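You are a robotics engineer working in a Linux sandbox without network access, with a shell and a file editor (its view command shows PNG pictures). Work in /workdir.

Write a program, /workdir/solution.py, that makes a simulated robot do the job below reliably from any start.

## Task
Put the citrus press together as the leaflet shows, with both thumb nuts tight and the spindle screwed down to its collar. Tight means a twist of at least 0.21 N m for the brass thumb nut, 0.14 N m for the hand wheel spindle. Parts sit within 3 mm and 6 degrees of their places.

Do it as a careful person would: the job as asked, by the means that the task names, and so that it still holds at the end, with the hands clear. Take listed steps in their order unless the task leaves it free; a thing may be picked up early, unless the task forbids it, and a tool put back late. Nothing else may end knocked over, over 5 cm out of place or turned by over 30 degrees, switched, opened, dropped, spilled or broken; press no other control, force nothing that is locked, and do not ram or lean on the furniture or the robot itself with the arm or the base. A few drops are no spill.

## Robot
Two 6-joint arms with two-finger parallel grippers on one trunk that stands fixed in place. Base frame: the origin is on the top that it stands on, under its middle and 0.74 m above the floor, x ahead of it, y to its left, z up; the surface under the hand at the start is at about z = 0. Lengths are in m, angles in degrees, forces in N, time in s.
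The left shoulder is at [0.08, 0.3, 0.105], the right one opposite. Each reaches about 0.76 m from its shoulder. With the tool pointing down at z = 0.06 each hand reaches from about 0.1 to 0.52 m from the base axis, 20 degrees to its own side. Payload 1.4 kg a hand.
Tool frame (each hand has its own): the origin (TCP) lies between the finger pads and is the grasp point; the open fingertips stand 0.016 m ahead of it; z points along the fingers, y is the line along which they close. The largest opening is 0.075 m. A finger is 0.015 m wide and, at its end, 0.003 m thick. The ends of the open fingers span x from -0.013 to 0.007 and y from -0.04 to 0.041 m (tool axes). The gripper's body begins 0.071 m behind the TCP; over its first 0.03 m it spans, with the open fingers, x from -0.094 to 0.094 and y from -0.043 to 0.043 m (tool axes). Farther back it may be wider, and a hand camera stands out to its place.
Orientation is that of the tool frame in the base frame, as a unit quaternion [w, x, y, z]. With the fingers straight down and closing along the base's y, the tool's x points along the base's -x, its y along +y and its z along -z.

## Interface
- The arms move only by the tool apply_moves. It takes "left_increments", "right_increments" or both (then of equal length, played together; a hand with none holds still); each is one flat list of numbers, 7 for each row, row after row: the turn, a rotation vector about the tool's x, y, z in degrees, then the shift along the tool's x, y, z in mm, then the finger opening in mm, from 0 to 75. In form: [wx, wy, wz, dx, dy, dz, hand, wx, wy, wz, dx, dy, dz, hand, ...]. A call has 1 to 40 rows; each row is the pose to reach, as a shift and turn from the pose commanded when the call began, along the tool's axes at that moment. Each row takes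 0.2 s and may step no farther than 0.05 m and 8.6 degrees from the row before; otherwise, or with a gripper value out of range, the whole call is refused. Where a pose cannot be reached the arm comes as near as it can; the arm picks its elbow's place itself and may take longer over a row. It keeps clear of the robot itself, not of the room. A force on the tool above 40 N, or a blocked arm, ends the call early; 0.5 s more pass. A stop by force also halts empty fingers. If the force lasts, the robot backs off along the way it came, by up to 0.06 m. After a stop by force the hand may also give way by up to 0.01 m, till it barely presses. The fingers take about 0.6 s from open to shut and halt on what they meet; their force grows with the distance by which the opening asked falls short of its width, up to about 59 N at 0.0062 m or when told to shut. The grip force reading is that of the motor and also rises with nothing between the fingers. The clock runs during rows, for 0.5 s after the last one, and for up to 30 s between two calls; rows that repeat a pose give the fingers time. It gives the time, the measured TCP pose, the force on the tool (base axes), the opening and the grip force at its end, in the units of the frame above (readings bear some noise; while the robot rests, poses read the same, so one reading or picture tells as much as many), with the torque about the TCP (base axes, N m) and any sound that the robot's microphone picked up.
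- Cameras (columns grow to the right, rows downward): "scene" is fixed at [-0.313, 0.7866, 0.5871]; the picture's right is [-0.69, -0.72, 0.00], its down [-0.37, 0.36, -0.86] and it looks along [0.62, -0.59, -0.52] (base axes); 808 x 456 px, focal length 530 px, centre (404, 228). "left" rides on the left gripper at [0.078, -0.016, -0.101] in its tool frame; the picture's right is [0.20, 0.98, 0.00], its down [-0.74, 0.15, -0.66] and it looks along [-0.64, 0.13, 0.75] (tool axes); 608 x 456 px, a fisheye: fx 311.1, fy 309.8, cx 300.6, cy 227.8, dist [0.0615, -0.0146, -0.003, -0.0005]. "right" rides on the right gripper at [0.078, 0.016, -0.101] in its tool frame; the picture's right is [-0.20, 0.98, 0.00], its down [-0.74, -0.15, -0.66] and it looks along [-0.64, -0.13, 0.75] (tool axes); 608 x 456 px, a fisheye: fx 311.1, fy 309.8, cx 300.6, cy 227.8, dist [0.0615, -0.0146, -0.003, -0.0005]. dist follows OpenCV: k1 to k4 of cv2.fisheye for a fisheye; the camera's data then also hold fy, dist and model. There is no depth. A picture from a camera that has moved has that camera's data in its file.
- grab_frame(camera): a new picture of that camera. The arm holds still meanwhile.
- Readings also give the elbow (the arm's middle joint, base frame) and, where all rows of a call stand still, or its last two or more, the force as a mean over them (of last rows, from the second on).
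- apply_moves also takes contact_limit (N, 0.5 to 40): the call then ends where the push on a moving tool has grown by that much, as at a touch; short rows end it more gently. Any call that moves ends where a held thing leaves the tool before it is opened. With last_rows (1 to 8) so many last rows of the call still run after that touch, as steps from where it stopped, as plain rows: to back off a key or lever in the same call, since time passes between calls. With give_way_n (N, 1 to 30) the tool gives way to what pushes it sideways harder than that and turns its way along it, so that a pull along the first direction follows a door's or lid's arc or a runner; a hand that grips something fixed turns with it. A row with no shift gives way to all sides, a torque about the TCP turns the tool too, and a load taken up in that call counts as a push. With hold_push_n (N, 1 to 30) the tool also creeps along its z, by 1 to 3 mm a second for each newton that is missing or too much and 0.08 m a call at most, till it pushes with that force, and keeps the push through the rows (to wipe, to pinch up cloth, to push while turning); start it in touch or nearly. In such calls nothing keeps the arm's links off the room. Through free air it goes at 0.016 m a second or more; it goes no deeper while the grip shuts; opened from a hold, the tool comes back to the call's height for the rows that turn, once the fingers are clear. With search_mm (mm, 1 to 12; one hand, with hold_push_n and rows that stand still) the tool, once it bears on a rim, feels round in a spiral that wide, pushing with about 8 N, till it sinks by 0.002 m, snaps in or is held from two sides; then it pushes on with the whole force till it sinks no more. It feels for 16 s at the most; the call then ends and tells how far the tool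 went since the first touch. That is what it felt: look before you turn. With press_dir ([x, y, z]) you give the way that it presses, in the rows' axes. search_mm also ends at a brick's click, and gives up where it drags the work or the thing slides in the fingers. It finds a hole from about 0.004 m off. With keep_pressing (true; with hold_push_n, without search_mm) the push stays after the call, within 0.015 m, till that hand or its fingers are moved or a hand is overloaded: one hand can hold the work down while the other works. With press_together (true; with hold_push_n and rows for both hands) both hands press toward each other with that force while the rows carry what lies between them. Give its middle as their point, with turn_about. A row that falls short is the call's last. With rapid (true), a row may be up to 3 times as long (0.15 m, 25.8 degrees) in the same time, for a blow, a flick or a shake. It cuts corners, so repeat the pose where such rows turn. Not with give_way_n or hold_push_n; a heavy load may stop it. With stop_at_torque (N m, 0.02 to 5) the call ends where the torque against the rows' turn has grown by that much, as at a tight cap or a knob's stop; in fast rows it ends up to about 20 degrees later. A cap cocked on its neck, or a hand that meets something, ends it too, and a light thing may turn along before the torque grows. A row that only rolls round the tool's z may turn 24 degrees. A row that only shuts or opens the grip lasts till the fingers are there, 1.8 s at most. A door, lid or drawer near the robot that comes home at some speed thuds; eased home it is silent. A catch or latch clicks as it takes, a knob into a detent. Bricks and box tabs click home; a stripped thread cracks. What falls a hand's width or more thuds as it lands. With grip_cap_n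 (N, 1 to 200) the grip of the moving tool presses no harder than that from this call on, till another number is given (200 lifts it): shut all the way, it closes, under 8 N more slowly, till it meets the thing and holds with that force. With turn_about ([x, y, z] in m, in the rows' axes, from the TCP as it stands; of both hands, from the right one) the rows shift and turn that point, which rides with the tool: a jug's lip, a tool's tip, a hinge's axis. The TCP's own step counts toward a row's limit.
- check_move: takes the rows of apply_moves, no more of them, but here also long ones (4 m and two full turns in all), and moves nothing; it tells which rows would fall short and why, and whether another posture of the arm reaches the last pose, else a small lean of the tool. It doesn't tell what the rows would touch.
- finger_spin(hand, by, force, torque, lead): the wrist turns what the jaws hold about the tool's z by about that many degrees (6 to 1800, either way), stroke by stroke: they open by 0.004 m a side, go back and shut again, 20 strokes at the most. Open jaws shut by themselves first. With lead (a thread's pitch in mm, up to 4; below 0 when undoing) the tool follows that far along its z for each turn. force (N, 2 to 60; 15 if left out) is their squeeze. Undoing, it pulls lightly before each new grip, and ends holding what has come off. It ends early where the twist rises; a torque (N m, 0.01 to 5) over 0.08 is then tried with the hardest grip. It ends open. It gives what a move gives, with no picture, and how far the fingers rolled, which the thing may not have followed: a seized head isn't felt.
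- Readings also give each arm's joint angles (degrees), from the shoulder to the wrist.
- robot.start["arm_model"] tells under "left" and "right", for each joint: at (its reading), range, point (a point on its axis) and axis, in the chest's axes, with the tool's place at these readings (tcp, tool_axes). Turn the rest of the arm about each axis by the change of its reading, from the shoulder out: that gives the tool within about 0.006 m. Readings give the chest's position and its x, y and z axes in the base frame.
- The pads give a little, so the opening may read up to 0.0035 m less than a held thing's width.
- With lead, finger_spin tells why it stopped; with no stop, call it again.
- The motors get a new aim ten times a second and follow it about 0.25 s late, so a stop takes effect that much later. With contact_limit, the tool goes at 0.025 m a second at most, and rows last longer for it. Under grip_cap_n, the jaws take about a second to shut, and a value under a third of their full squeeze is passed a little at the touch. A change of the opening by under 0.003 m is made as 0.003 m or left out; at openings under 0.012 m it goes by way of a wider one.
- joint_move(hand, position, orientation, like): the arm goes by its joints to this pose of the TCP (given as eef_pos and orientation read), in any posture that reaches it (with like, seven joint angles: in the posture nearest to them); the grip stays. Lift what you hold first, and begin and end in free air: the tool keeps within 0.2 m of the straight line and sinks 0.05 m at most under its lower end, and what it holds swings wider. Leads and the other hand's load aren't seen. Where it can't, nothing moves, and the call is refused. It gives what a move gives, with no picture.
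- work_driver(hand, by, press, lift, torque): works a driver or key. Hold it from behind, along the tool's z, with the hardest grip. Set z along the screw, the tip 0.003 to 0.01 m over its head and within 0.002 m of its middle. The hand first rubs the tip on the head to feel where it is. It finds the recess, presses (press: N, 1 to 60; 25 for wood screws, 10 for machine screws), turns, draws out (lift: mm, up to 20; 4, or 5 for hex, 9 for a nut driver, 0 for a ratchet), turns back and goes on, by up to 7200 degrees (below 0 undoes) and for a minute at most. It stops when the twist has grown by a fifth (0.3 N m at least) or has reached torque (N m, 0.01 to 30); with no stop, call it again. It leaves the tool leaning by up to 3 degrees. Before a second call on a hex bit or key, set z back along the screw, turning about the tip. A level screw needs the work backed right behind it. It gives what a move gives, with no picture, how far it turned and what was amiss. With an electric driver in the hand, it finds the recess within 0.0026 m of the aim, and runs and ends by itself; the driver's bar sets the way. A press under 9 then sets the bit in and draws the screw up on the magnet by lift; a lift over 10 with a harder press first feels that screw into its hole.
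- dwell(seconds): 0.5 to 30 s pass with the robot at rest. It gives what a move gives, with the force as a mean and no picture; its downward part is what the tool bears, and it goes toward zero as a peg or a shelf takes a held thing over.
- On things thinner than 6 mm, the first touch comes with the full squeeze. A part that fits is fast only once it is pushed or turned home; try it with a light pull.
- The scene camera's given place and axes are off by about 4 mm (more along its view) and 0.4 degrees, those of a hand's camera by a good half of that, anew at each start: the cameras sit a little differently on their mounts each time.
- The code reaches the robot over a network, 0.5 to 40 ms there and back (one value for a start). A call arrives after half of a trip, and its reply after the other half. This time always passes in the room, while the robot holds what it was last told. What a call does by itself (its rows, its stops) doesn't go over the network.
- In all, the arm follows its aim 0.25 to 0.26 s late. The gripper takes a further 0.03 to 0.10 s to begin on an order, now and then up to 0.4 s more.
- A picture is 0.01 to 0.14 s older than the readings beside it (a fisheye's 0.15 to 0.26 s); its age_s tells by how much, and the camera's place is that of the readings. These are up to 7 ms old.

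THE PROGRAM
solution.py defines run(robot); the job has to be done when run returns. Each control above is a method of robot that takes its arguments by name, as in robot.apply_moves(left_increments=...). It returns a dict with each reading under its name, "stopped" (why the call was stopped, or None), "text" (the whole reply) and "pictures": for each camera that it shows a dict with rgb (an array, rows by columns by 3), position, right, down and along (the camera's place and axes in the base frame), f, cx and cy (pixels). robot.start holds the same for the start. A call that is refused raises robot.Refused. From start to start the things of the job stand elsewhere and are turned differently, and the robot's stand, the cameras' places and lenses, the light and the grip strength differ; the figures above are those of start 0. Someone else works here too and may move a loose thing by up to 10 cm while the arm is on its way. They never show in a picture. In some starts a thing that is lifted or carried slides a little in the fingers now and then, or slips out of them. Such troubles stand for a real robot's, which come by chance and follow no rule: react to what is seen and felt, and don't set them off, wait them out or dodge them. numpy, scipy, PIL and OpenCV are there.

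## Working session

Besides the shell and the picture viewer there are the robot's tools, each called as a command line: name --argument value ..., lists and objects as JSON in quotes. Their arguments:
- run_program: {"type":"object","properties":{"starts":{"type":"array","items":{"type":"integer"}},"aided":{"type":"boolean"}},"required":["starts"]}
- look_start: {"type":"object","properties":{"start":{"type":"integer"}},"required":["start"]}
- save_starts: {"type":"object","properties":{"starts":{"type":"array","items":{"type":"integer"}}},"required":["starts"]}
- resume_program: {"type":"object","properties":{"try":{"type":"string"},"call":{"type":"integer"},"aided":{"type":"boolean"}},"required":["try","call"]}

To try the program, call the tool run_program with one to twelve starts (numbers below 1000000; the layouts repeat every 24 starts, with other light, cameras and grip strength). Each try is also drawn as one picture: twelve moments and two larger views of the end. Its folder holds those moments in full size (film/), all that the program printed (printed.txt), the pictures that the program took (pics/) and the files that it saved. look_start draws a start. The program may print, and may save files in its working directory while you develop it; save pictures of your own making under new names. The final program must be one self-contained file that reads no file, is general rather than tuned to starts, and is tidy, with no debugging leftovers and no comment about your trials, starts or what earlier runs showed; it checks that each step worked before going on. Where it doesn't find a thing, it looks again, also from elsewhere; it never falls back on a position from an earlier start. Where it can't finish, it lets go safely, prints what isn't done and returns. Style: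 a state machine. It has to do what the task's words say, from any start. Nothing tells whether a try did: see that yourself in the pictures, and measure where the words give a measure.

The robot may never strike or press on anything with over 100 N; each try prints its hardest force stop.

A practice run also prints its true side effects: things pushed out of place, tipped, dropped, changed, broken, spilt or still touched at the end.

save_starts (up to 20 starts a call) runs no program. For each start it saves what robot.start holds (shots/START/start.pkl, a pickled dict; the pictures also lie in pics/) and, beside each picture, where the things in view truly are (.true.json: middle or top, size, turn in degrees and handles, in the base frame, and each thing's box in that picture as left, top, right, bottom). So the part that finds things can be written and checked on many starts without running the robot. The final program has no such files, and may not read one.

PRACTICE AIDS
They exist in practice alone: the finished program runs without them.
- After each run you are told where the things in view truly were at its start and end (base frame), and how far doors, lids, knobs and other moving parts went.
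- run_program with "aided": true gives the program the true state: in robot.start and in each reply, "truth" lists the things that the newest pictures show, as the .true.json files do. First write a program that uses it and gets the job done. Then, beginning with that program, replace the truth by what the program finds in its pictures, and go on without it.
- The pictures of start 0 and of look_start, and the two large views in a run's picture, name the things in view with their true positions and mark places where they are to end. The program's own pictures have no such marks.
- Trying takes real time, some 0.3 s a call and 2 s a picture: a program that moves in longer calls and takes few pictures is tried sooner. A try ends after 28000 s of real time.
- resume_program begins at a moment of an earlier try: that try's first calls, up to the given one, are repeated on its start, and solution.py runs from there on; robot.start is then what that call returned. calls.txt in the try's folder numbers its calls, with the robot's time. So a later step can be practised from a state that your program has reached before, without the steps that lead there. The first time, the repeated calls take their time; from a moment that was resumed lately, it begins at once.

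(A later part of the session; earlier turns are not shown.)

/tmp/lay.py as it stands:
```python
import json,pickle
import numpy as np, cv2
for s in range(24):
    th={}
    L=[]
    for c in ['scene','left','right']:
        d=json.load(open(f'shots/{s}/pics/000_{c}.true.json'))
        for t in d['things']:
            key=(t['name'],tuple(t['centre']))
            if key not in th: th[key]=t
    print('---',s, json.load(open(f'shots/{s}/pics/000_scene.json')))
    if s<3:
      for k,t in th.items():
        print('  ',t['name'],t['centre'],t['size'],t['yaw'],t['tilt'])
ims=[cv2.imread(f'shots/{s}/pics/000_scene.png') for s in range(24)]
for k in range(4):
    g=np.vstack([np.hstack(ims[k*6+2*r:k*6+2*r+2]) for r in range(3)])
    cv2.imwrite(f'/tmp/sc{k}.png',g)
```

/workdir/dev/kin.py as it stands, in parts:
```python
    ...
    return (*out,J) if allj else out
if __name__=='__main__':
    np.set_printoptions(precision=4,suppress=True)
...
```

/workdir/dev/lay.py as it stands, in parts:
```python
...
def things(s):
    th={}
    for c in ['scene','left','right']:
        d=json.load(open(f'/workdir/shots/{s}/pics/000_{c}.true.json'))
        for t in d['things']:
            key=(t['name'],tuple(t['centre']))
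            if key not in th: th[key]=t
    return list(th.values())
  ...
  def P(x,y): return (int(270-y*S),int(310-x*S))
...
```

View /tmp/b.png

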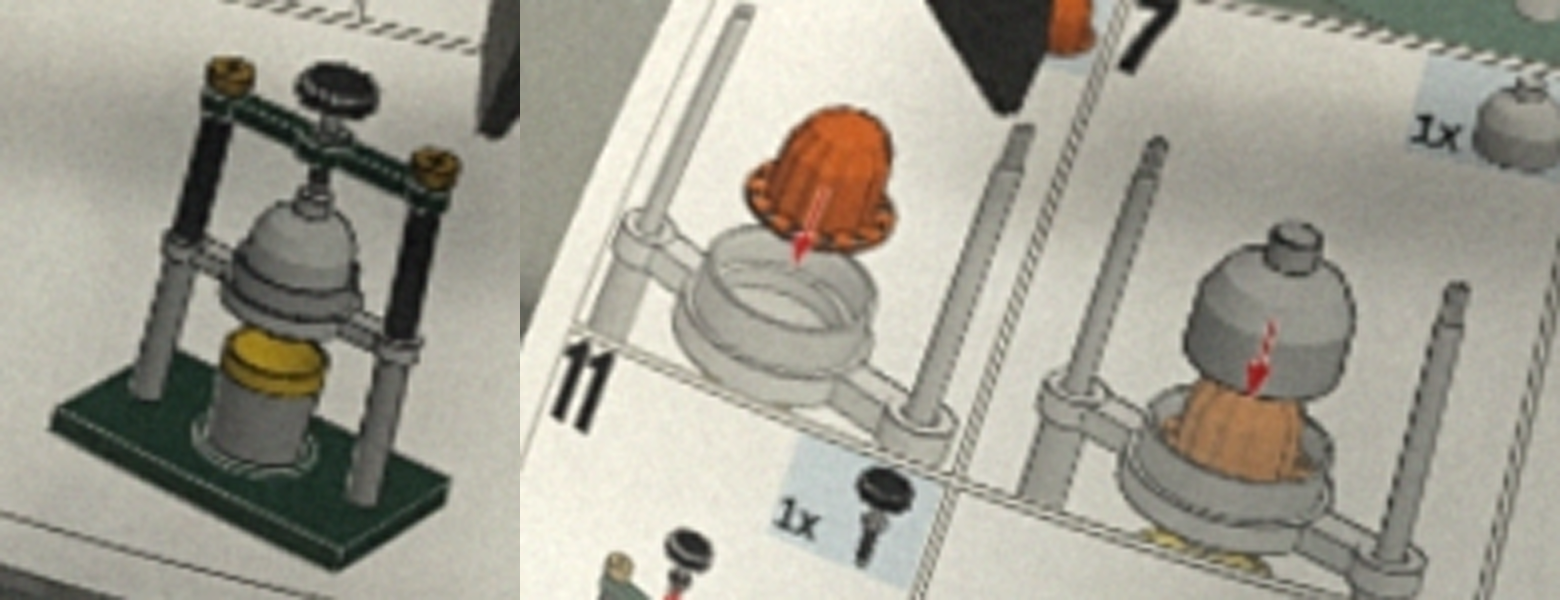

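```bash
cd /workdir
cat > dev/lib0.py <<'E'
import numpy as np, cv2, time, pickle, json
from scipy.spatial.transform import Rotation as Rot
np.set_printoptions(precision=4,suppress=True,linewidth=200)
def q2R(q): return Rot.from_quat([q[1],q[2],q[3],q[0]]).as_matrix()
def R2q(R):
    x,y,z,w=Rot.from_matrix(R).as_quat(); return [float(w),float(x),float(y),float(z)]
def rv(v): return Rot.from_rotvec(np.radians(v)).as_matrix()
def lg(R): return np.degrees(Rot.from_matrix(R).as_rotvec())
def Rx(a): c,s=np.cos(np.radians(a)),np.sin(np.radians(a)); return np.array([[1,0,0],[0,c,-s],[0,s,c]])
def Ry(a): c,s=np.cos(np.radians(a)),np.sin(np.radians(a)); return np.array([[c,0,s],[0,1,0],[-s,0,c]])
def Rz(a): c,s=np.cos(np.radians(a)),np.sin(np.radians(a)); return np.array([[c,-s,0],[s,c,0],[0,0,1]])
DOWN=np.diag([-1.,1,-1])
R0=np.array([[0,0,1.],[0,1,0],[-1,0,0]])
def ori(yaw=0,pitch=0,roll=0): return Rz(yaw)@Ry(-pitch)@DOWN@Rz(roll)
SIDE={'left':1,'right':-1}
L1,FX,FZ,L3,TZ,TX=0.264,0.245,0.06,0.074,0.1663,0.044
L2=np.hypot(FX,FZ);FA=np.degrees(np.arctan2(FZ,FX))
def limits(h):
    a=(-173,148) if h=='left' else (-148,173)
    return np.array([a,(-88,118),(2,175),(-88,88),(-88,88),(-118,118)],float)
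def fk(h,a,full=False):
    A=Rz(a[0]);S=np.array([.06,.3*SIDE[h],.105])+A@[.02,0,0]
    B=A@Ry(a[1]);E=S+B@[0,0,L1]
    C=B@Ry(a[2]-90);P=E+C@[FX,0,FZ]
    D=C@Ry(a[3]);W=P+D@[L3,0,0]
    R=D@Rz(a[4])@Rx(a[5])@R0
    p=W+R@[TX,0,TZ]
    return (p,R,(S,E,P,W),(A,B,C,D)) if full else (p,R)
def ik(h,p,R):
    W=p-R@[TX,0,TZ]-[.06,.3*SIDE[h],.105]
    a1=np.degrees(np.arctan2(W[1],W[0]))
    M=Rz(a1).T@R@R0.T
    a5=np.degrees(np.arcsin(np.clip(M[1,0],-1,1)));t=np.degrees(np.arctan2(-M[2,0],M[0,0]));a6=np.degrees(np.arctan2(-M[1,2],M[1,1]))
    x=np.hypot(W[0],W[1])-.02-L3*np.cos(np.radians(t));z=W[2]+L3*np.sin(np.radians(t))
    c=(x*x+z*z-L1*L1-L2*L2)/(2*L1*L2)
    if abs(c)>1: return None
    e=np.arccos(c)
    a2=np.degrees(np.arctan2(x,z)-np.arctan2(L2*np.sin(e),L1+L2*c));a3=np.degrees(e)+FA
    return np.array([a1,a2,a3,t-a2-a3+90,a5,a6])
def margin(h,a):
    if a is None: return -99
    l=limits(h);return min((a-l[:,0]).min(),(l[:,1]-a).min())
def joints(h,r):
    q=r[h+'_joint angles'];s=SIDE[h];return np.array([-s*q[0],q[1],q[3],q[4],s*(q[5]-90),-s*q[6]])
def CAM(h): return np.array([.078,-.016*SIDE[h],-.101])
def look(h,P,az,tilt,dist,off=20):
    R=ori(az,tilt);d=R@np.array([-np.sin(np.radians(off)),0.1*SIDE[h],np.cos(np.radians(off))]);d/=np.linalg.norm(d)
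    return np.array(P)-d*dist-R@CAM(h),R
LOG=[]
def slim(r): 
    o={k:v for k,v in r.items() if k not in('pictures','text','arm_model')}
    return o
class Arm:
    def __init__(s,robot,h):
        s.r=robot;s.h=h;s.last=robot.start;s.p,s.R=s.meas();s.g=s.last[h+'_opening']*1000;s.quiet=False
    def meas(s): return np.array(s.last[s.h+'_eef_pos']),q2R(s.last[s.h+'_orientation'])
    def play(s,poses,hold=1,**kw):
        poses=list(poses)+[poses[-1]]*hold
        while poses:
            now,poses=poses[:40],poses[40:]
            rows=[]
            for p,R,g in now: rows+=[*lg(s.R.T@R),*(s.R.T@(p-s.p)*1000),g]
            t=time.time()
            s.last=s.r.apply_moves(**{s.h+'_increments':[float(x) for x in rows]},**kw)
            s.p,s.R,s.g=now[-1]
        mp,mR=s.meas()
        LOG.append(('move',s.h,s.p,s.R,slim(s.last)))
        if not s.quiet: print(s.h,'go',np.round(s.p,4),'err',np.round((mp-s.p)*1000,1),np.round(lg(mR@s.R.T),2),'F',s.last[s.h+'_force'],'T',s.last[s.h+'_ft_torque'],'q',joints(s.h,s.last),'g',s.last[s.h+'_opening'],s.last[s.h+'_gripper_force'],s.last['stopped'],'rt %.2f'%(time.time()-t),[k for k in s.last if 'reach' in k or 'sound' in k])
        return s.last
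    def go(s,p=None,R=None,g=None,step=30,astep=7,hold=1,**kw):
        p=s.p if p is None else np.array(p,float);R=s.R if R is None else R;g=s.g if g is None else g
        w=lg(s.R.T@R)
        n=max(1,int(np.ceil(max(np.linalg.norm(p-s.p)*1000/step,np.linalg.norm(w)/astep))))
        return s.play([(s.p+(p-s.p)*i/n,s.R@rv(w*i/n),g) for i in range(1,n+1)],hold,**kw)
    def jpath(s,a0,a1,g):
        ts=np.linspace(0,1,201);out=[];lp,lR=fk(s.h,a0)
        for t in ts[1:]:
            p,R=fk(s.h,a0+(a1-a0)*t)
            if np.linalg.norm(p-lp)>.04 or np.linalg.norm(lg(lR.T@R))>7 or t==1: out.append((p,R,g));lp,lR=p,R
        return out
    def jgo(s,targets,g=None,hold=2,**kw):
        g=s.g if g is None else g
        a=ik(s.h,s.p,s.R);poses=[]
        for t in targets:
            b=ik(s.h,*t) if len(t)==2 else np.array(t,float)
            assert margin(s.h,b)>0,(t,b)
            poses+=s.jpath(a,b,g);a=b
        return s.play(poses,hold,**kw)
    def snap(s,tag='',cam=None):
        cam=cam or s.h
        r=s.r.grab_frame(camera=cam);pic=dict(r['pictures'][cam]);
        pic['png']=cv2.imencode('.png',pic.pop('rgb')[:,:,::-1])[1]
        LOG.append(('pic',cam,tag,pic,slim(s.last),r.get('truth')));return r
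def dump(): pickle.dump(LOG,open('log.pkl','wb'))
def find(r,name): return [t for t in r['truth'] if t['name']==name]
E
cat > dev/t2.py <<'E'
def run(robot):
  try:
    A={h:Arm(robot,h) for h in SIDE}
    T=robot.start['truth']
    def up(h):
        a=A[h];q=ik(h,a.p,a.R);return np.array([q[0],-20,95,45,0,0.])
    def view(h,P,daz,tilt,dist,tag,off=20,raise_=True):
        az=np.degrees(np.arctan2(P[1]-.3*SIDE[h],P[0]-.06))+daz
        p,R=look(h,P,az,tilt,dist,off);q=ik(h,p,R)
        if margin(h,q)<2: print('skip',tag,daz,tilt,q);return
        u=up(h);v=u.copy();v[0]=q[0]
        A[h].jgo(([u,v] if raise_ else [])+[q]);A[h].snap(tag)
    for h in SIDE: A[h].jgo([up(h)])
    c=lambda n,i=0:np.array([t for t in T if t['name']==n][i]['centre'])
    for n in('funnel cradle','yellow pulp sieve','green yoke','steel juice cup'):
        view('left',c(n),0,0,.18,n)
        view('left',c(n),0,-15,.16,n,raise_=False)
        view('left',c(n),0 if n!='steel juice cup' else -60,35,.17,n,raise_=False)
    A['left'].jgo([up('left')])
    B=c('press base')
    view('left',[B[0],B[1],.12],0,35,.34,'base')
    view('left',[B[0],B[1],.12],20,35,.32,'base',raise_=False)
    view('left',[B[0]+.006,B[1]+.072,.22],0,60,.2,'basetop',raise_=False)
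    A['left'].jgo([up('left')]);A['left'].jgo([[0,-20,95,45,0,0]])
    for n in('press dome','hand wheel spindle','press funnel'):
        view('right',c(n),0,0,.18,n)
        view('right',c(n),0,-15,.16,n,raise_=False)
        view('right',c(n),0 if n=='press dome' else 50,35,.17,n,raise_=False)
    view('right',c('beech peg board')+[0,0,.03],-20,35,.21,'board')
    view('right',c('brass thumb nut',1),0,40,.16,'nut')
    A['right'].jgo([up('right')])
    # look at the left gripper
    A['left'].jgo([(np.array([.40,.12,.36]),ori(0,70))])
    for P,az,tilt in(([.33,.12,.40],70,70),):
        p,R=look('right',P,az,tilt,.33);A['right'].jgo([(p,R)]);A['right'].snap('grip')
    A['left'].jgo([(np.array([.40,.12,.36]),ori(0,70,90))]);A['right'].snap('grip')
    A['left'].jgo([(np.array([.40,.12,.36]),ori(0,70,-90))]);A['right'].snap('grip')
    A['left'].go(g=0,hold=4);A['right'].snap('grip');A['left'].snap('shut')
  finally: dump()
E
cat dev/lib0.py dev/t2.py > solution.py
python3 - <<'E'
import sys;sys.path.insert(0,'/workdir/dev')
from lib0 import *
for s in (0,5,17):
  d=pickle.load(open(f'/workdir/shots/{s}/start.pkl','rb'))
  for h in SIDE:
    a=joints(h,d);p,R=fk(h,a);print(a,ik(h,np.array(d[h+'_eef_pos']),q2R(d[h+'_orientation'])),(p-d[h+'_eef_pos'])*1000, d['arm_model'][h]['range'][0])
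    pic=d['pictures'][h];R=q2R(d[h+'_orientation']);print(R.T@(pic['position']-d[h+'_eef_pos']),R.T@pic['right'],R.T@pic['along'],pic['f'],pic['fy'],pic['cx'],pic['cy'],pic['dist'])
E
```

```text
[-0.5 25.3 73.4 81.7 -0.7 -0.6] [-0.5405 25.2759 73.5491 81.6262 -0.6923 -0.6524] [0.2705 0.2546 0.4596] [-148.0, 173.0]
[ 0.0773 -0.018  -0.101 ] [0.2041 0.979  0.0007] [-0.6427  0.1335  0.7543] 311.1 309.8 300.6 227.8 [ 0.0615 -0.0146 -0.003  -0.0005]
[ 0.5 25.9 72.2 83.3  0.5  0.6] [ 0.5488 25.8616 72.2319 83.2766  0.4728  0.6578] [ 0.0408 -0.2519 -0.0791] [-148.0, 173.0]
[ 0.0786  0.0158 -0.1013] [-0.2017  0.9794 -0.0008] [-0.6426 -0.1317  0.7549] 311.1 309.8 300.6 227.8 [ 0.0615 -0.0146 -0.003  -0.0005]
[-0.6 25.4 73.3 82.2 -0.6 -0.6] [-0.5306 25.4132 73.275  82.2226 -0.5823 -0.6405] [-0.0124 -0.4282 -0.0341] [-148.0, 173.0]
[ 0.0797 -0.0156 -0.1006] [ 0.2018  0.9794 -0.0005] [-0.6434  0.1329  0.7539] 311.1 309.8 300.6 227.8 [ 0.0615 -0.0146 -0.003  -0.0005]
[11.8 25.2 72.7 83.3  0.7 11.2] [11.8093 25.1715 72.7315 83.2413  0.6997 11.1148] [-0.1009 -0.0104  0.0044] [-148.0, 173.0]
[ 0.078   0.0169 -0.1013] [-0.2037  0.979   0.0003] [-0.642  -0.1338  0.7549] 311.1 309.8 300.6 227.8 [ 0.0615 -0.0146 -0.003  -0.0005]
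[-0.5  4.2 99.9 76.2 -0.5 -0.8] [-0.5318  4.2368 99.7859 76.3154 -0.4625 -0.8742] [-0.0102  0.085  -0.357 ] [-148.0, 173.0]
[ 0.0777 -0.0175 -0.1004] [0.2015 0.9795 0.0026] [-0.6443  0.1306  0.7535] 311.1 309.8 300.6 227.8 [ 0.0615 -0.0146 -0.003  -0.0005]
[12.2 23.4 74.2 81.   0.4 11.9] [12.2612 23.4807 74.1392 81.1396  0.3202 11.9209] [ 0.3517 -0.0728  0.1445] [-148.0, 173.0]
[ 0.0784  0.0158 -0.1009] [-0.2032  0.9791 -0.0002] [-0.6442 -0.1336  0.7532] 311.1 309.8 300.6 227.8 [ 0.0615 -0.0146 -0.003  -0.0005]
```

run_program --starts '[0]' --aided true

```text
start 0: the program ran to its end; ended at 104 s after 66 calls; force stops 1, the hardest at 40 N; side effects: cp base is still touched; picture: runs/004_start0/film.png
truly, at the start (base frame, m): press base middle [0.307, 0.029, 0.121], turned -95.0 degrees; steel juice cup middle [0.166, 0.151, 0.025], turned 4.0 degrees; yellow pulp sieve middle [0.282, 0.266, 0.013], turned -61.0 degrees; funnel cradle middle [0.167, 0.446, 0.006], turned -10.0 degrees; press funnel middle [0.138, -0.082, 0.022], turned -130.0 degrees; orange reamer cone middle [0.458, 0.072, 0.021], turned -145.0 degrees; press dome middle [0.346, -0.336, 0.029], turned 41.0 degrees; green yoke middle [0.417, 0.273, 0.007], turned -109.0 degrees; long black sleeve middle [0.419, -0.08, 0.055], turned -89.0 degrees; long black sleeve middle [0.42, -0.132, 0.055], turned -89.0 degrees; hand wheel spindle middle [0.22, -0.296, 0.016], turned -31.0 degrees; brass thumb nut middle [0.125, 0.09, 0.008], turned 0.0 degrees; brass thumb nut middle [0.589, 0.008, 0.008], turned 73.0 degrees; beech peg board middle [0.42, -0.142, 0.025], turned -89.0 degrees; leaflet middle [0.585, 0.399, 0.133], turned -93.0 degrees
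truly, at the end (base frame, m): press base middle [0.3, 0.021, 0.125], turned -84.0 degrees; steel juice cup middle [0.166, 0.151, 0.025], turned 4.0 degrees; yellow pulp sieve middle [0.282, 0.266, 0.013], turned -61.0 degrees; funnel cradle middle [0.167, 0.446, 0.006], turned -10.0 degrees; press funnel middle [0.138, -0.082, 0.022], turned -130.0 degrees; orange reamer cone middle [0.458, 0.072, 0.021], turned -145.0 degrees; press dome middle [0.346, -0.336, 0.029], turned 41.0 degrees; green yoke middle [0.417, 0.273, 0.007], turned -109.0 degrees; long black sleeve middle [0.419, -0.08, 0.055], turned -89.0 degrees; hand wheel spindle middle [0.22, -0.296, 0.016], turned -31.0 degrees; brass thumb nut middle [0.125, 0.09, 0.008], turned 0.0 degrees; brass thumb nut middle [0.589, 0.008, 0.008], turned 73.0 degrees; beech peg board middle [0.42, -0.142, 0.025], turned -89.0 degrees; leaflet middle [0.585, 0.399, 0.133], turned -93.0 degrees
right go [ 0.2553 -0.2952  0.0569] err [-2.3  1.  -1. ] [ 0.52  0.18 -0.11] F [-3.4, 0.6, -0.9] T [0.0, -0.07, -0.02] q [  1.4   9.3 115.1  70.8   0.4  -0.1] g 0.075 0.1 None rt 1.07 []
right go [ 0.2088 -0.3085  0.075 ] err [ 2.7 -2.   1.2] [-0.33  0.38 -0.15] F [1.9, -0.4, 1.5] T [-0.08, -0.01, -0.07] q [-25.8 -36.1 141.5  65.9  33.5 -74.3] g 0.075 0.1 None rt 2.55 []
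right go [ 0.1418 -0.0656  0.0893] err [1.7 1.8 6.6] [ 1.19 -0.7   0.4 ] F [-0.4, 1.2, 1.5] T [0.02, -0.14, -0.01] q [ 70.7   3.9 107.   67.7  -0.3   0. ] g 0.075 0.1 None rt 5.20 []
right go [ 0.15   -0.0488  0.0629] err [-2.3 -1.1  3.1] [ 0.72 -0.14  0.22] F [-2.7, -3.7, -0.5] T [0.04, -0.1, -0.04] q [70.6 22.7 94.9 76.7  0.1  0. ] g 0.075 0.1 None rt 1.24 []
right go [ 0.1457 -0.0969  0.081 ] err [-1.7 -0.4  3.2] [-0.32  0.63 -0.1 ] F [1.7, 1.8, 2.3] T [-0.09, 0.02, -0.01] q [ 52.8 -21.5 132.9  54.3  32.3 -63. ] g 0.075 0.0 None rt 1.91 []
right go [ 0.3704 -0.1403  0.1369] err [-3.1  0.3  4.4] [0.72 0.33 0.86] F [0.5, 2.1, 3.1] T [-0.03, 0.09, 0.07] q [ 31.7  -4.1 108.5  43.7 -14.6  23.2] g 0.075 0.0 None rt 4.40 []
right go [0.5776 0.0013 0.0604] err [-3.4  1.6  2.7] [0.17 0.7  0.02] F [-8.4, -3.6, -0.7] T [-0.03, 0.02, -0.04] q [30.4 51.2 51.1 38.1  0.2  0.4] g 0.075 0.1 None rt 3.71 []
right go [ 0.3512 -0.1305  0.3162] err [4.1 0.8 2. ] [0.81 0.23 0.56] F [2.4, 0.1, 3.4] T [0.05, -0.05, 0.03] q [ 29.1 -19.2  94.2  44.8   1.7  -0.1] g 0.075 0.0 None rt 3.00 []
left go [0.4  0.12 0.36] err [ -46.3   55.3 -263.1] [27.59 37.3  -6.73] F [3.7, 9.7, 1.8] T [-0.79, 0.2, -0.21] q [-36.8  -0.1 115.3  42.8  29.6  -9. ] g 0.0741 0.0 None rt 2.27 []
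right go [ 0.2435 -0.0685  0.4388] err [ 2.9 -3.9  1.4] [ 0.6   0.53 -0.65] F [0.0, -1.5, -4.5] T [0.06, -0.02, -0.02] q [ 34.4 -14.5  63.4  64.6  32.9 -12.5] g 0.075 0.0 None rt 2.20 []
left go [0.4  0.12 0.36] err [ -28.8   44.6 -231.5] [-2.11 29.56  7.73] F [2.5, 2.0, 0.2] T [0.19, 0.14, 0.22] q [-42.6  -3.7 118.5  36.7  29.9  47.3] g 0.0749 0.0 stopped in row 12 (left hand): the arm was blocked (hand on something outside); the commanded pose is now the measured one rt 3.06 []
left go [0.4  0.12 0.36] err [ -52.9   31.5 -255.8] [ 3.97 35.58  0.36] F [-4.2, -6.8, -1.2] T [0.74, -0.7, -0.2] q [ -30.1  -17.7  132.5   35.7   19.  -113.1] g 0.075 0.2 None rt 7.29 []
left go [0.4  0.12 0.36] err [ -52.9   31.6 -255.8] [ 3.97 35.58  0.36] F [-5.2, -5.7, -1.3] T [0.68, -0.71, -0.18] q [ -30.1  -17.7  132.5   35.7   19.  -113.1] g 0.0 43.8 None rt 1.64 []
```

```bash
cd /workdir; cut -c1-260 runs/004_start0/printed.txt | head -24; ls runs/004_start0; cat > dev/show.py <<'E'
import sys,pickle,cv2,numpy as np
def pics(run):
    L=pickle.load(open(f'/workdir/runs/{run}/log.pkl','rb'));out=[]
    for e in L:
        if e[0]=='pic':
            p=dict(e[3]);p['bgr']=cv2.imdecode(p['png'],1);p['cam']=e[1];p['tag']=e[2];p['read']=e[4];p['truth']=e[5];out.append(p)
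    return out
def grid(ims,n,path='/tmp/a.png'):
    h=max(i.shape[0] for i in ims);w=max(i.shape[1] for i in ims)
    ims=[cv2.copyMakeBorder(i,0,h-i.shape[0],0,w-i.shape[1],cv2.BORDER_CONSTANT) for i in ims]
    while len(ims)%n: ims.append(np.zeros_like(ims[0]))
    cv2.imwrite(path,np.vstack([np.hstack(ims[i:i+n]) for i in range(0,len(ims),n)]))
if __name__=='__main__':
    P=pics(sys.argv[1]);sel=eval(sys.argv[2]);n=int(sys.argv[3]);k=float(sys.argv[4]) if len(sys.argv)>4 else 1
    ims=[]
    for i in sel:
        if i>=len(P): continue
        im=P[i]['bgr']
        if P[i]['cam']!='scene': im=cv2.rotate(im,cv2.ROTATE_180)
        im=cv2.resize(im,None,fx=k,fy=k,interpolation=cv2.INTER_AREA if k<1 else cv2.INTER_CUBIC)
        cv2.putText(im,f"{i} {P[i]['cam'][0]} {P[i]['tag']}",(30,15),0,.5,(0,255,255),1);ims.append(im)
    grid(ims,n);print(len(P))
E
python3 dev/show.py 004_start0 'range(30)' 6 0.5
```

```text
left go [0.3969 0.2968 0.3162] err [ 0.1 -1.3 -2.5] [-0.26  0.77 -0.14] F [2.3, 0.6, 2.6] T [-0.04, 0.06, -0.03] q [ -0.6 -19.6  94.8  45.6  -0.2  -0.2] g 0.075 0.1 None rt 2.72 []
right go [ 0.3969 -0.2968  0.3162] err [ 2.  -0.3 -0.7] [0.42 0.51 0.09] F [4.5, 2.5, 5.5] T [-0.07, 0.13, -0.1] q [  0.1 -19.3  94.3  45.4   0.8   0.1] g 0.075 0.0 None rt 2.55 []
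left go [0.1784 0.4584 0.0733] err [2.9 4.3 3.3] [ 0.88 -0.97  0.24] F [1.3, 0.2, 1.6] T [0.04, -0.03, 0.03] q [ 53.6  -5.6 120.8  63.5  -0.3  -0.4] g 0.075 0.0 None rt 4.86 []
left go [0.1878 0.4745 0.0469] err [ 0.5 -0.6  0.2] [ 0.3  -0.53  0.23] F [-0.8, -4.4, -1.4] T [0.06, -0.07, 0.07] q [ 53.9  14.  111.2  69.2  -0.3  -0. ] g 0.075 0.1 None rt 1.43 []
left go [0.1578 0.432  0.065 ] err [ 7.1  8.1 10. ] [-15.54  11.32  -0.3 ] F [1.3, 2.4, 2.6] T [-0.07, 0.01, -0.07] q [ 53.3 -26.8 135.7  55.4  -0.1  -0.2] g 0.075 0.0 None rt 1.49 ['left hand out of reach, approached as far as the arm can']
left go [0.2983 0.2616 0.0803] err [15.  13.9 27.9] [-15.44   9.37   0.46] F [-0.6, -0.2, 1.1] T [-0.03, -0.07, 0.08] q [  2.2  14.4  95.5  80.3 -15.   11.8] g 0.075 0.1 None rt 5.47 []
left go [0.3169 0.2607 0.0539] err [ 3.4  9.1 29.5] [-15.79   7.64   1.03] F [-9.1, 1.4, -1.5] T [0.05, -0.13, 0.07] q [ -0.4  28.4  87.   87.4 -13.1  12.3] g 0.075 0.0 None rt 1.02 ['left hand out of reach, approached as far as the arm can']
left go [0.2653 0.2676 0.072 ] err [ 5.9 15.2 32.8] [-14.53   8.92   0.12] F [2.7, -0.2, 1.7] T [0.05, 0.09, 0.02] q [ 10.5 -27.4 132.4  51.1 -21.9   9.5] g 0.075 0.0 None rt 2.14 []
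left go [0.4336 0.2698 0.0743] err [ 4.9 12.2 11.6] [-15.87   6.59   0.84] F [-2.7, 0.5, -0.1] T [-0.09, -0.03, 0.01] q [  3.2  42.8  57.5  87.2 -15.4   7.6] g 0.075 0.0 None rt 4.59 []
skip green yoke 0 -15 [-4.3156 59.5383 37.4514 98.0103  0.0025  0.0092]
left go [0.4002 0.2733 0.066 ] err [ 3.1 10.7  9.9] [-14.64   9.25   0.17] F [2.8, -0.9, 1.7] T [0.11, 0.08, 0.03] q [  5.5   3.5 114.9  36.2 -17.4   1. ] g 0.075 0.1 None rt 1.65 []
left go [0.1741 0.1363 0.0923] err [16.4 22.  81.6] [-16.68   7.57   0.86] F [1.0, 0.7, 1.7] T [-0.06, -0.01, 0.04] q [-35.8 -11.5 104.1  83.6 -17.9  17.3] g 0.075 0.0 None rt 4.21 []
left go [0.1865 0.1223 0.0659] err [ 8.2 20.4 80.7] [-16.01   8.25   0.85] F [-2.4, 3.6, -1.9] T [-0.09, 0.02, 0.09] q [-41.6   3.9  98.8  87.8 -13.9  15.6] g 0.075 0.0 None rt 1.32 []
left go [0.1721 0.1666 0.084 ] err [ 22.6 -23.9  62.6] [41.19 19.7  50.76] F [-1.8, 3.7, -1.2] T [-0.25, -0.05, 0.11] q [-41.6   3.9  98.8  87.8 -13.9  15.6] g 0.075 0.0 None rt 0.80 ['left hand out of reach, approached as far as the arm can']
left go [0.3514 0.1308 0.3162] err [-155.6   12.9 -170.4] [ 35.38  59.66 -30.5 ] F [-4.8, 3.3, -3.5] T [-0.14, -0.11, 0.06] q [-41.5   4.4  98.6  88.1 -13.4  15.3] g 0.075 0.0 None rt 0.99 ['left hand out of reach, approached as far as the arm can']
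left go [0.1892 0.1318 0.2761] err [   1.3    7.8 -129.9] [ 23.53  38.37 -12.98] F [0.1, 2.0, -1.9] T [0.09, -0.04, 0.04] q [-42.8   4.4  98.5  88.1 -13.8  14.6] g 0.075 0.0 None rt 0.97 ['left hand out of reach, approached as far as the arm can']
left go [0.1765 0.0795 0.2646] err [ -20.6   17.2 -130. ] [ 22.12  38.46 -13.5 ] F [1.0, 1.0, 1.4] T [0.01, 0.09, -0.1] q [-57.4   5.5  98.9  83.5  -5.8 -16.1] g 0.075 0.1 None rt 1.10 []
left go [0.2559 0.1409 0.2716] err [ -14.6    1.3 -169.6] [ 23.53  38.59 -12.87] F [2.1, -2.9, 1.6] T [0.13, 0.01, 0.07] q [-34.2 -10.  118.6  58.  -12.7  10.8] g 0.075 0.1 None rt 1.38 []
left go [0.3185 0.0839 0.3162] err [ -73.7   53.6 -217.3] [ 24.32  39.   -11.27] F [1.0, -0.6, -0.2] T [0.08, 0.05, -0.01] q [-34.5  -8.  117.6  57.6 -12.8  10.4] g 0.075 0.1 stopped in row 2 (left hand): the force on the tool passed its limit at 40 N (the rea
left go [0.3969 0.3    0.3162] err [ -29.1   25.4 -202.7] [ 23.59  39.09 -11.85] F [-3.0, -0.6, -2.1] T [-0.08, 0.06, 0.02] q [ -4.2  -2.9 111.8  49.6  11.5  20. ] g 0.075 0.0 None rt 1.49 []
right go [ 0.3628 -0.3362  0.0963] err [-0.7  0.7 -0.4] [ 0.45 -0.14 -0.16] F [-0.9, -0.1, 0.9] T [-0.03, 0.0, -0.01] q [-7.  16.8 91.9 71.2  0.5  0.3] g 0.075 0.0 None rt 2.60 []
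right go [ 0.381  -0.3405  0.0699] err [-2.   2.4 -0.1] [ 0.32 -0.06 -0.04] F [-5.2, 1.9, -0.7] T [0.01, 0.01, -0.08] q [-7.1 36.  74.1 84.9  0.5  0.1] g 0.075 0.1 None rt 1.33 []
right go [ 0.3295 -0.333   0.088 ] err [ 0.7  1.7 -1. ] [0.43 1.19 0.31] F [1.9, -1.0, 1.4] T [0.02, 0.04, 0.04] q [ -6.9 -20.9 133.9  33.1   0.3   0.2] g 0.075 0.1 None rt 1.54 []
right go [ 0.2367 -0.2937  0.0833] err [ 2.6 -0.3  2.8] [ 0.47 -0.8  -0.06] F [0.5, 1.3, 1.7] T [0.0, -0.09, -0.02] q [  1.4 -10.8 123.1  66.9   0.5   0. ] g 0.075 0.2 None rt 2.64 []
calls.txt
film
film.png
log.pkl
pics
printed.txt
solution.py
30
```

View /tmp/a.png

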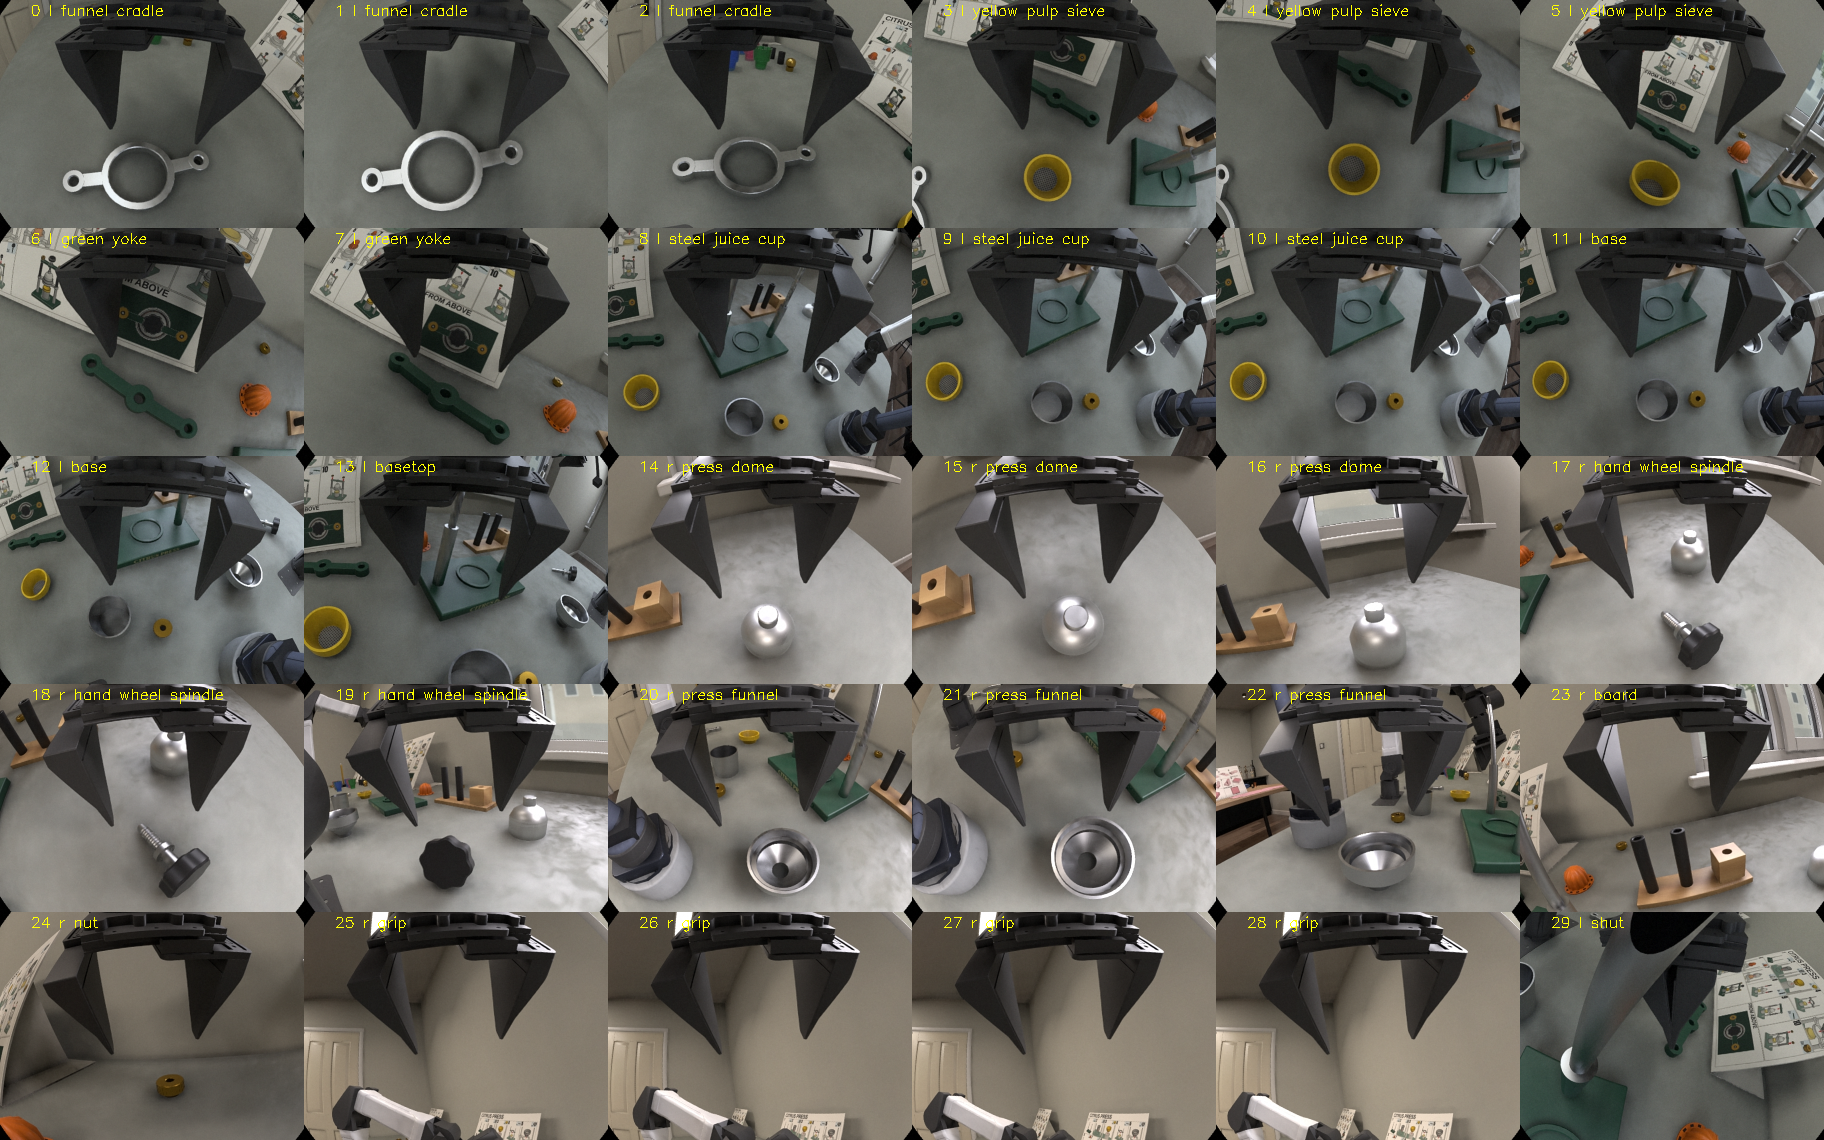

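```bash
cd /workdir; python3 - <<'E'
import sys;sys.path.insert(0,'dev')
import pickle
from show import *
L=pickle.load(open('runs/004_start0/log.pkl','rb'))
for e in L:
    if e[0]=='move':
        for k,v in e[4].items():
            if 'reach' in k or 'sound' in k: print(k,v)
        if e[4]['stopped']: print(e[4]['stopped'])
P=pics('004_start0')
def c(i,x,y,w=220,h=150,k=2.6): 
    im=cv2.rotate(P[i]['bgr'],cv2.ROTATE_180);x=int(x-w/2);y=int(min(y-h/2,456-h))
    return cv2.resize(im[y:y+h,x:x+w],None,fx=k,fy=k,interpolation=cv2.INTER_CUBIC)
grid([c(2,190,330),c(5,275,365),c(7,290,330),c(16,325,365,h=150),c(18,340,345),c(19,280,360),c(21,360,350),c(22,320,350),c(23,290,360)],3)
E
```

```text
left hand out of reach, approached as far as the arm can row 5 (row 5: the arm would meet the robot's body; short by 0.004 m and 4.0 degrees)
left hand out of reach, approached as far as the arm can row 2 (row 2: joint 4 at its end (1 is at the shoulder); short by 0.003 m and 2.0 degrees)
left hand out of reach, approached as far as the arm can row 1 (row 1: joint 4 at its end (1 is at the shoulder); short by 0.012 m and 7.0 degrees)
left hand out of reach, approached as far as the arm can row 1 (row 1: joint 4 at its end (1 is at the shoulder); short by 0.022 m and 6.0 degrees)
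left hand out of reach, approached as far as the arm can row 2 (row 2: joint 4 at its end (1 is at the shoulder); short by 0.031 m and 5.0 degrees)
stopped in row 2 (left hand): the force on the tool passed its limit at 40 N (the readings are from after the stop); the commanded pose is now the measured one
stopped in row 12 (left hand): the arm was blocked (hand on something outside); the commanded pose is now the measured one
```

View /tmp/a.png

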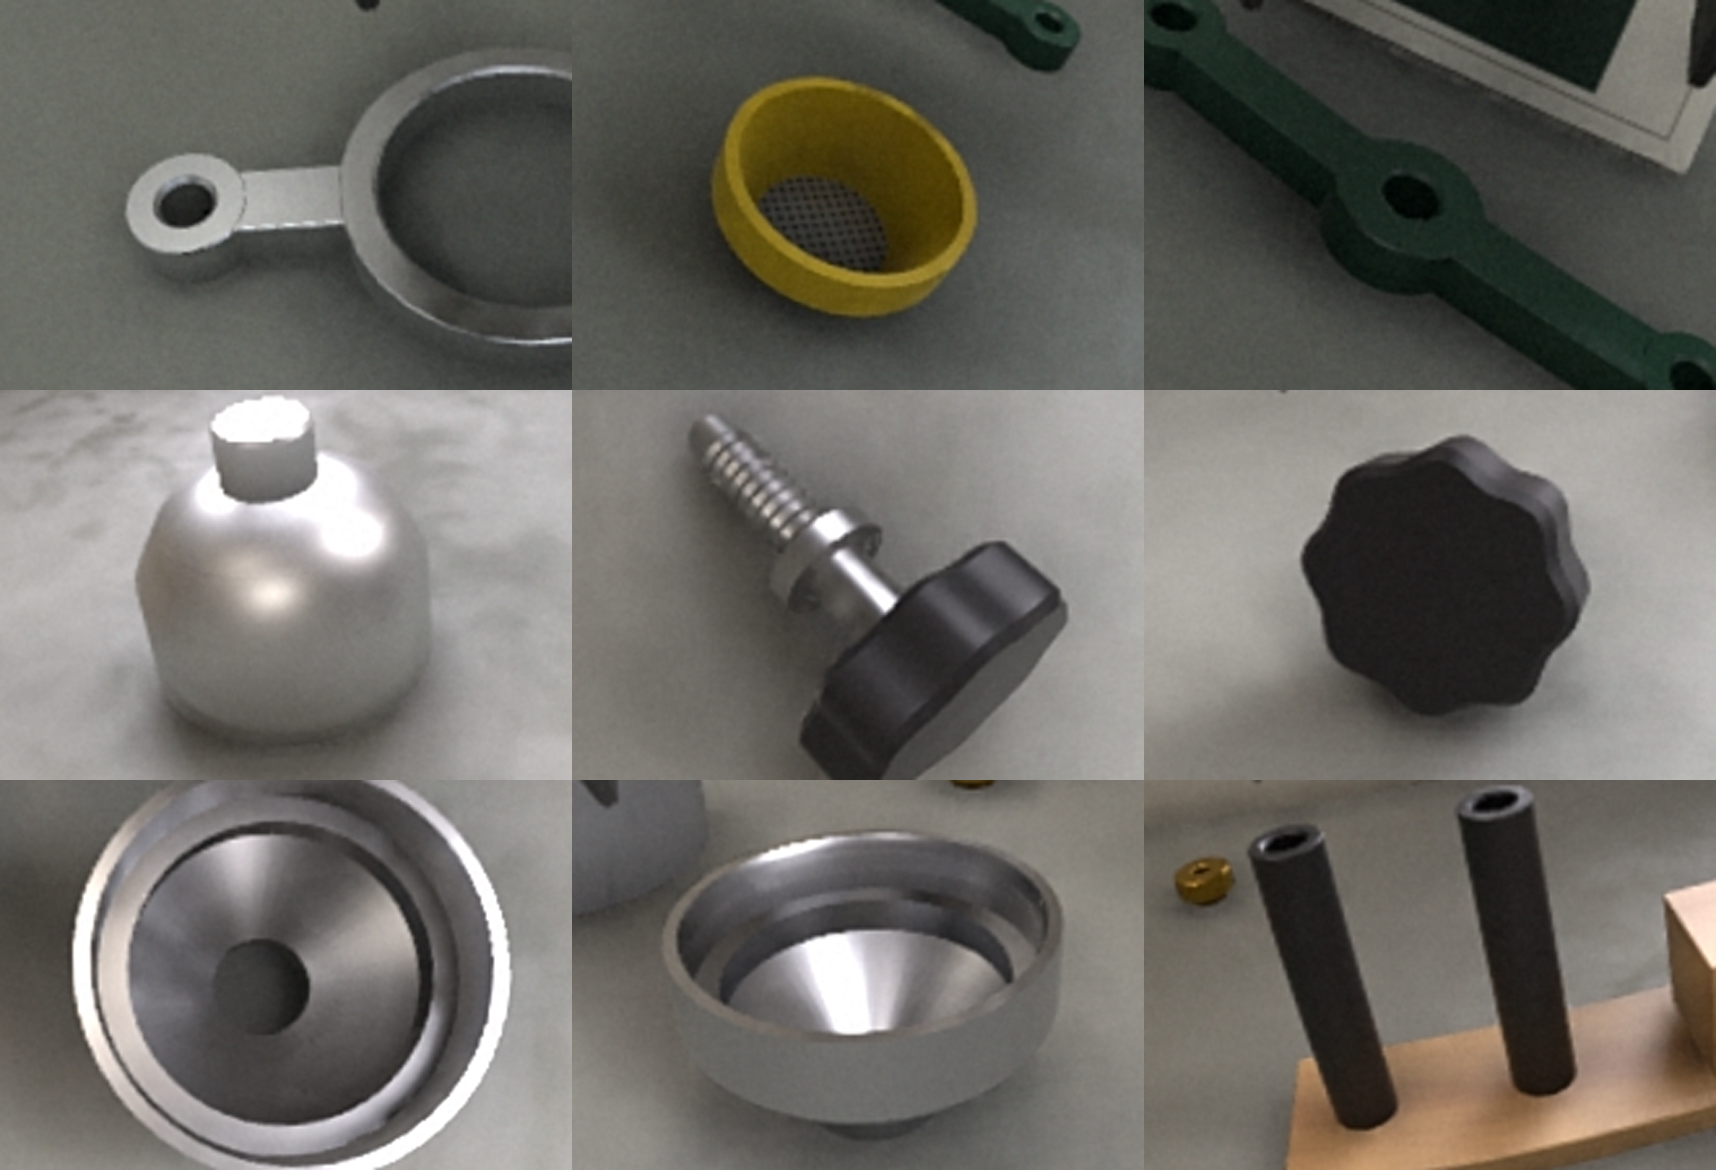

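```bash
cd /workdir; python3 - <<'E'
s=open('dev/lib0.py').read()
s=s.replace("""            s.p,s.R,s.g=now[-1]
""","""            s.p,s.R,s.g=now[-1]
            if s.last['stopped'] or any('out of reach' in k for k in s.last):
                print('!!',s.last['stopped'],[v for k,v in s.last.items() if 'out of reach' in k]);s.p,s.R=s.meas();break
""")
open('dev/lib0.py','w').write(s)
E
cat > dev/t3.py <<'E'
def run(robot):
  try:
    A={h:Arm(robot,h) for h in SIDE}
    for a in A.values(): a.quiet=True
    T=robot.start['truth'];rng=np.random.default_rng(1)
    c=lambda n,i=0:np.array([t for t in T if t['name']==n][i]['centre'])
    B=c('press base')
    home={h:[SIDE[h]*15,-20,90,45,0,0] for h in SIDE}
    for h in SIDE: A[h].jgo([[0,-20,95,45,0,0],home[h]])
    def pts(h,a):
        p,R,J,_=fk(h,a,True)
        return np.array([p+R@v for v in([0,.04,.016],[0,-.04,.016],[.09,0,-.1],[-.09,.04,-.07],[-.09,-.04,-.07],[0,0,-.07])]+list(J[2:]))
    def safe(h,a0,a1):
        for t in np.linspace(0,1,25):
            P=pts(h,a0+(a1-a0)*t)
            if P[:,2].min()<.15 or (P[:,1]*SIDE[h]).min()<-.12: return False
            near=(np.abs(P[:,0]-B[0])<.11)&(np.abs(P[:,1]-B[1])<.19)
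            if (near&(P[:,2]<.29)).any(): return False
            if ((P[:,0]>.5)&(P[:,1]>.1)&(P[:,2]<.32)).any() or P[:,0].max()>.6: return False
            if (np.hypot(P[:,0]+.05,P[:,1])<.17).any() or (np.hypot(P[:6,0]-.06,P[:6,1]-.3*SIDE[h])<.13).any(): return False
        return True
    for h in SIDE:
        n=0
        for k in range(20000):
            p=np.array([rng.uniform(.05,.55),SIDE[h]*rng.uniform(-.05,.5),rng.uniform(.15,.42)])
            tgt=B+[0,0,rng.uniform(-.1,0)]
            d=tgt-p;az=np.degrees(np.arctan2(d[1],d[0]))+rng.uniform(-25,25);el=np.degrees(np.arctan2(np.hypot(d[0],d[1]),-d[2]))
            R=ori(az,el-rng.uniform(0,18),rng.uniform(-35,35));q=ik(h,p,R)
            if margin(h,q)<4 or np.linalg.norm(d)>.38 or not safe(h,ik(h,A[h].p,A[h].R),q): continue
            A[h].jgo([q]);A[h].snap('cal');n+=1
            if n==18: break
        while not safe(h,ik(h,A[h].p,A[h].R),np.array(home[h],float)):
            q=ik(h,A[h].p,A[h].R);q[1]-=5;q[2]-=3;A[h].jgo([q])
        A[h].jgo([home[h]])
    A['left'].jgo([(np.array([.52,.2,.46]),ori(0,90))])
    p,R=look('right',[.44,.2,.47],75,75,.27);A['right'].jgo([(p,R)]);A['right'].snap('grip')
    A['left'].jgo([(np.array([.52,.2,.50]),ori(0,90,90))]);A['right'].snap('grip')
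    A['left'].jgo([(np.array([.52,.2,.50]),ori(0,90,-90))]);A['right'].snap('grip')
    A['left'].go(g=0,hold=4);A['right'].snap('grip');A['left'].snap('shut')
    A['left'].jgo([(np.array([.45,.2,.46]),ori(-80,90,0))],g=75);A['right'].snap('grip')
    for g in(60,45,30,15):
        A['left'].go(g=g,hold=4);A['left'].snap('g%d'%g)
    A['right'].snap('grip')
  finally: dump()
E
cat dev/lib0.py dev/t3.py > solution.py
```

```text
(no output)
```

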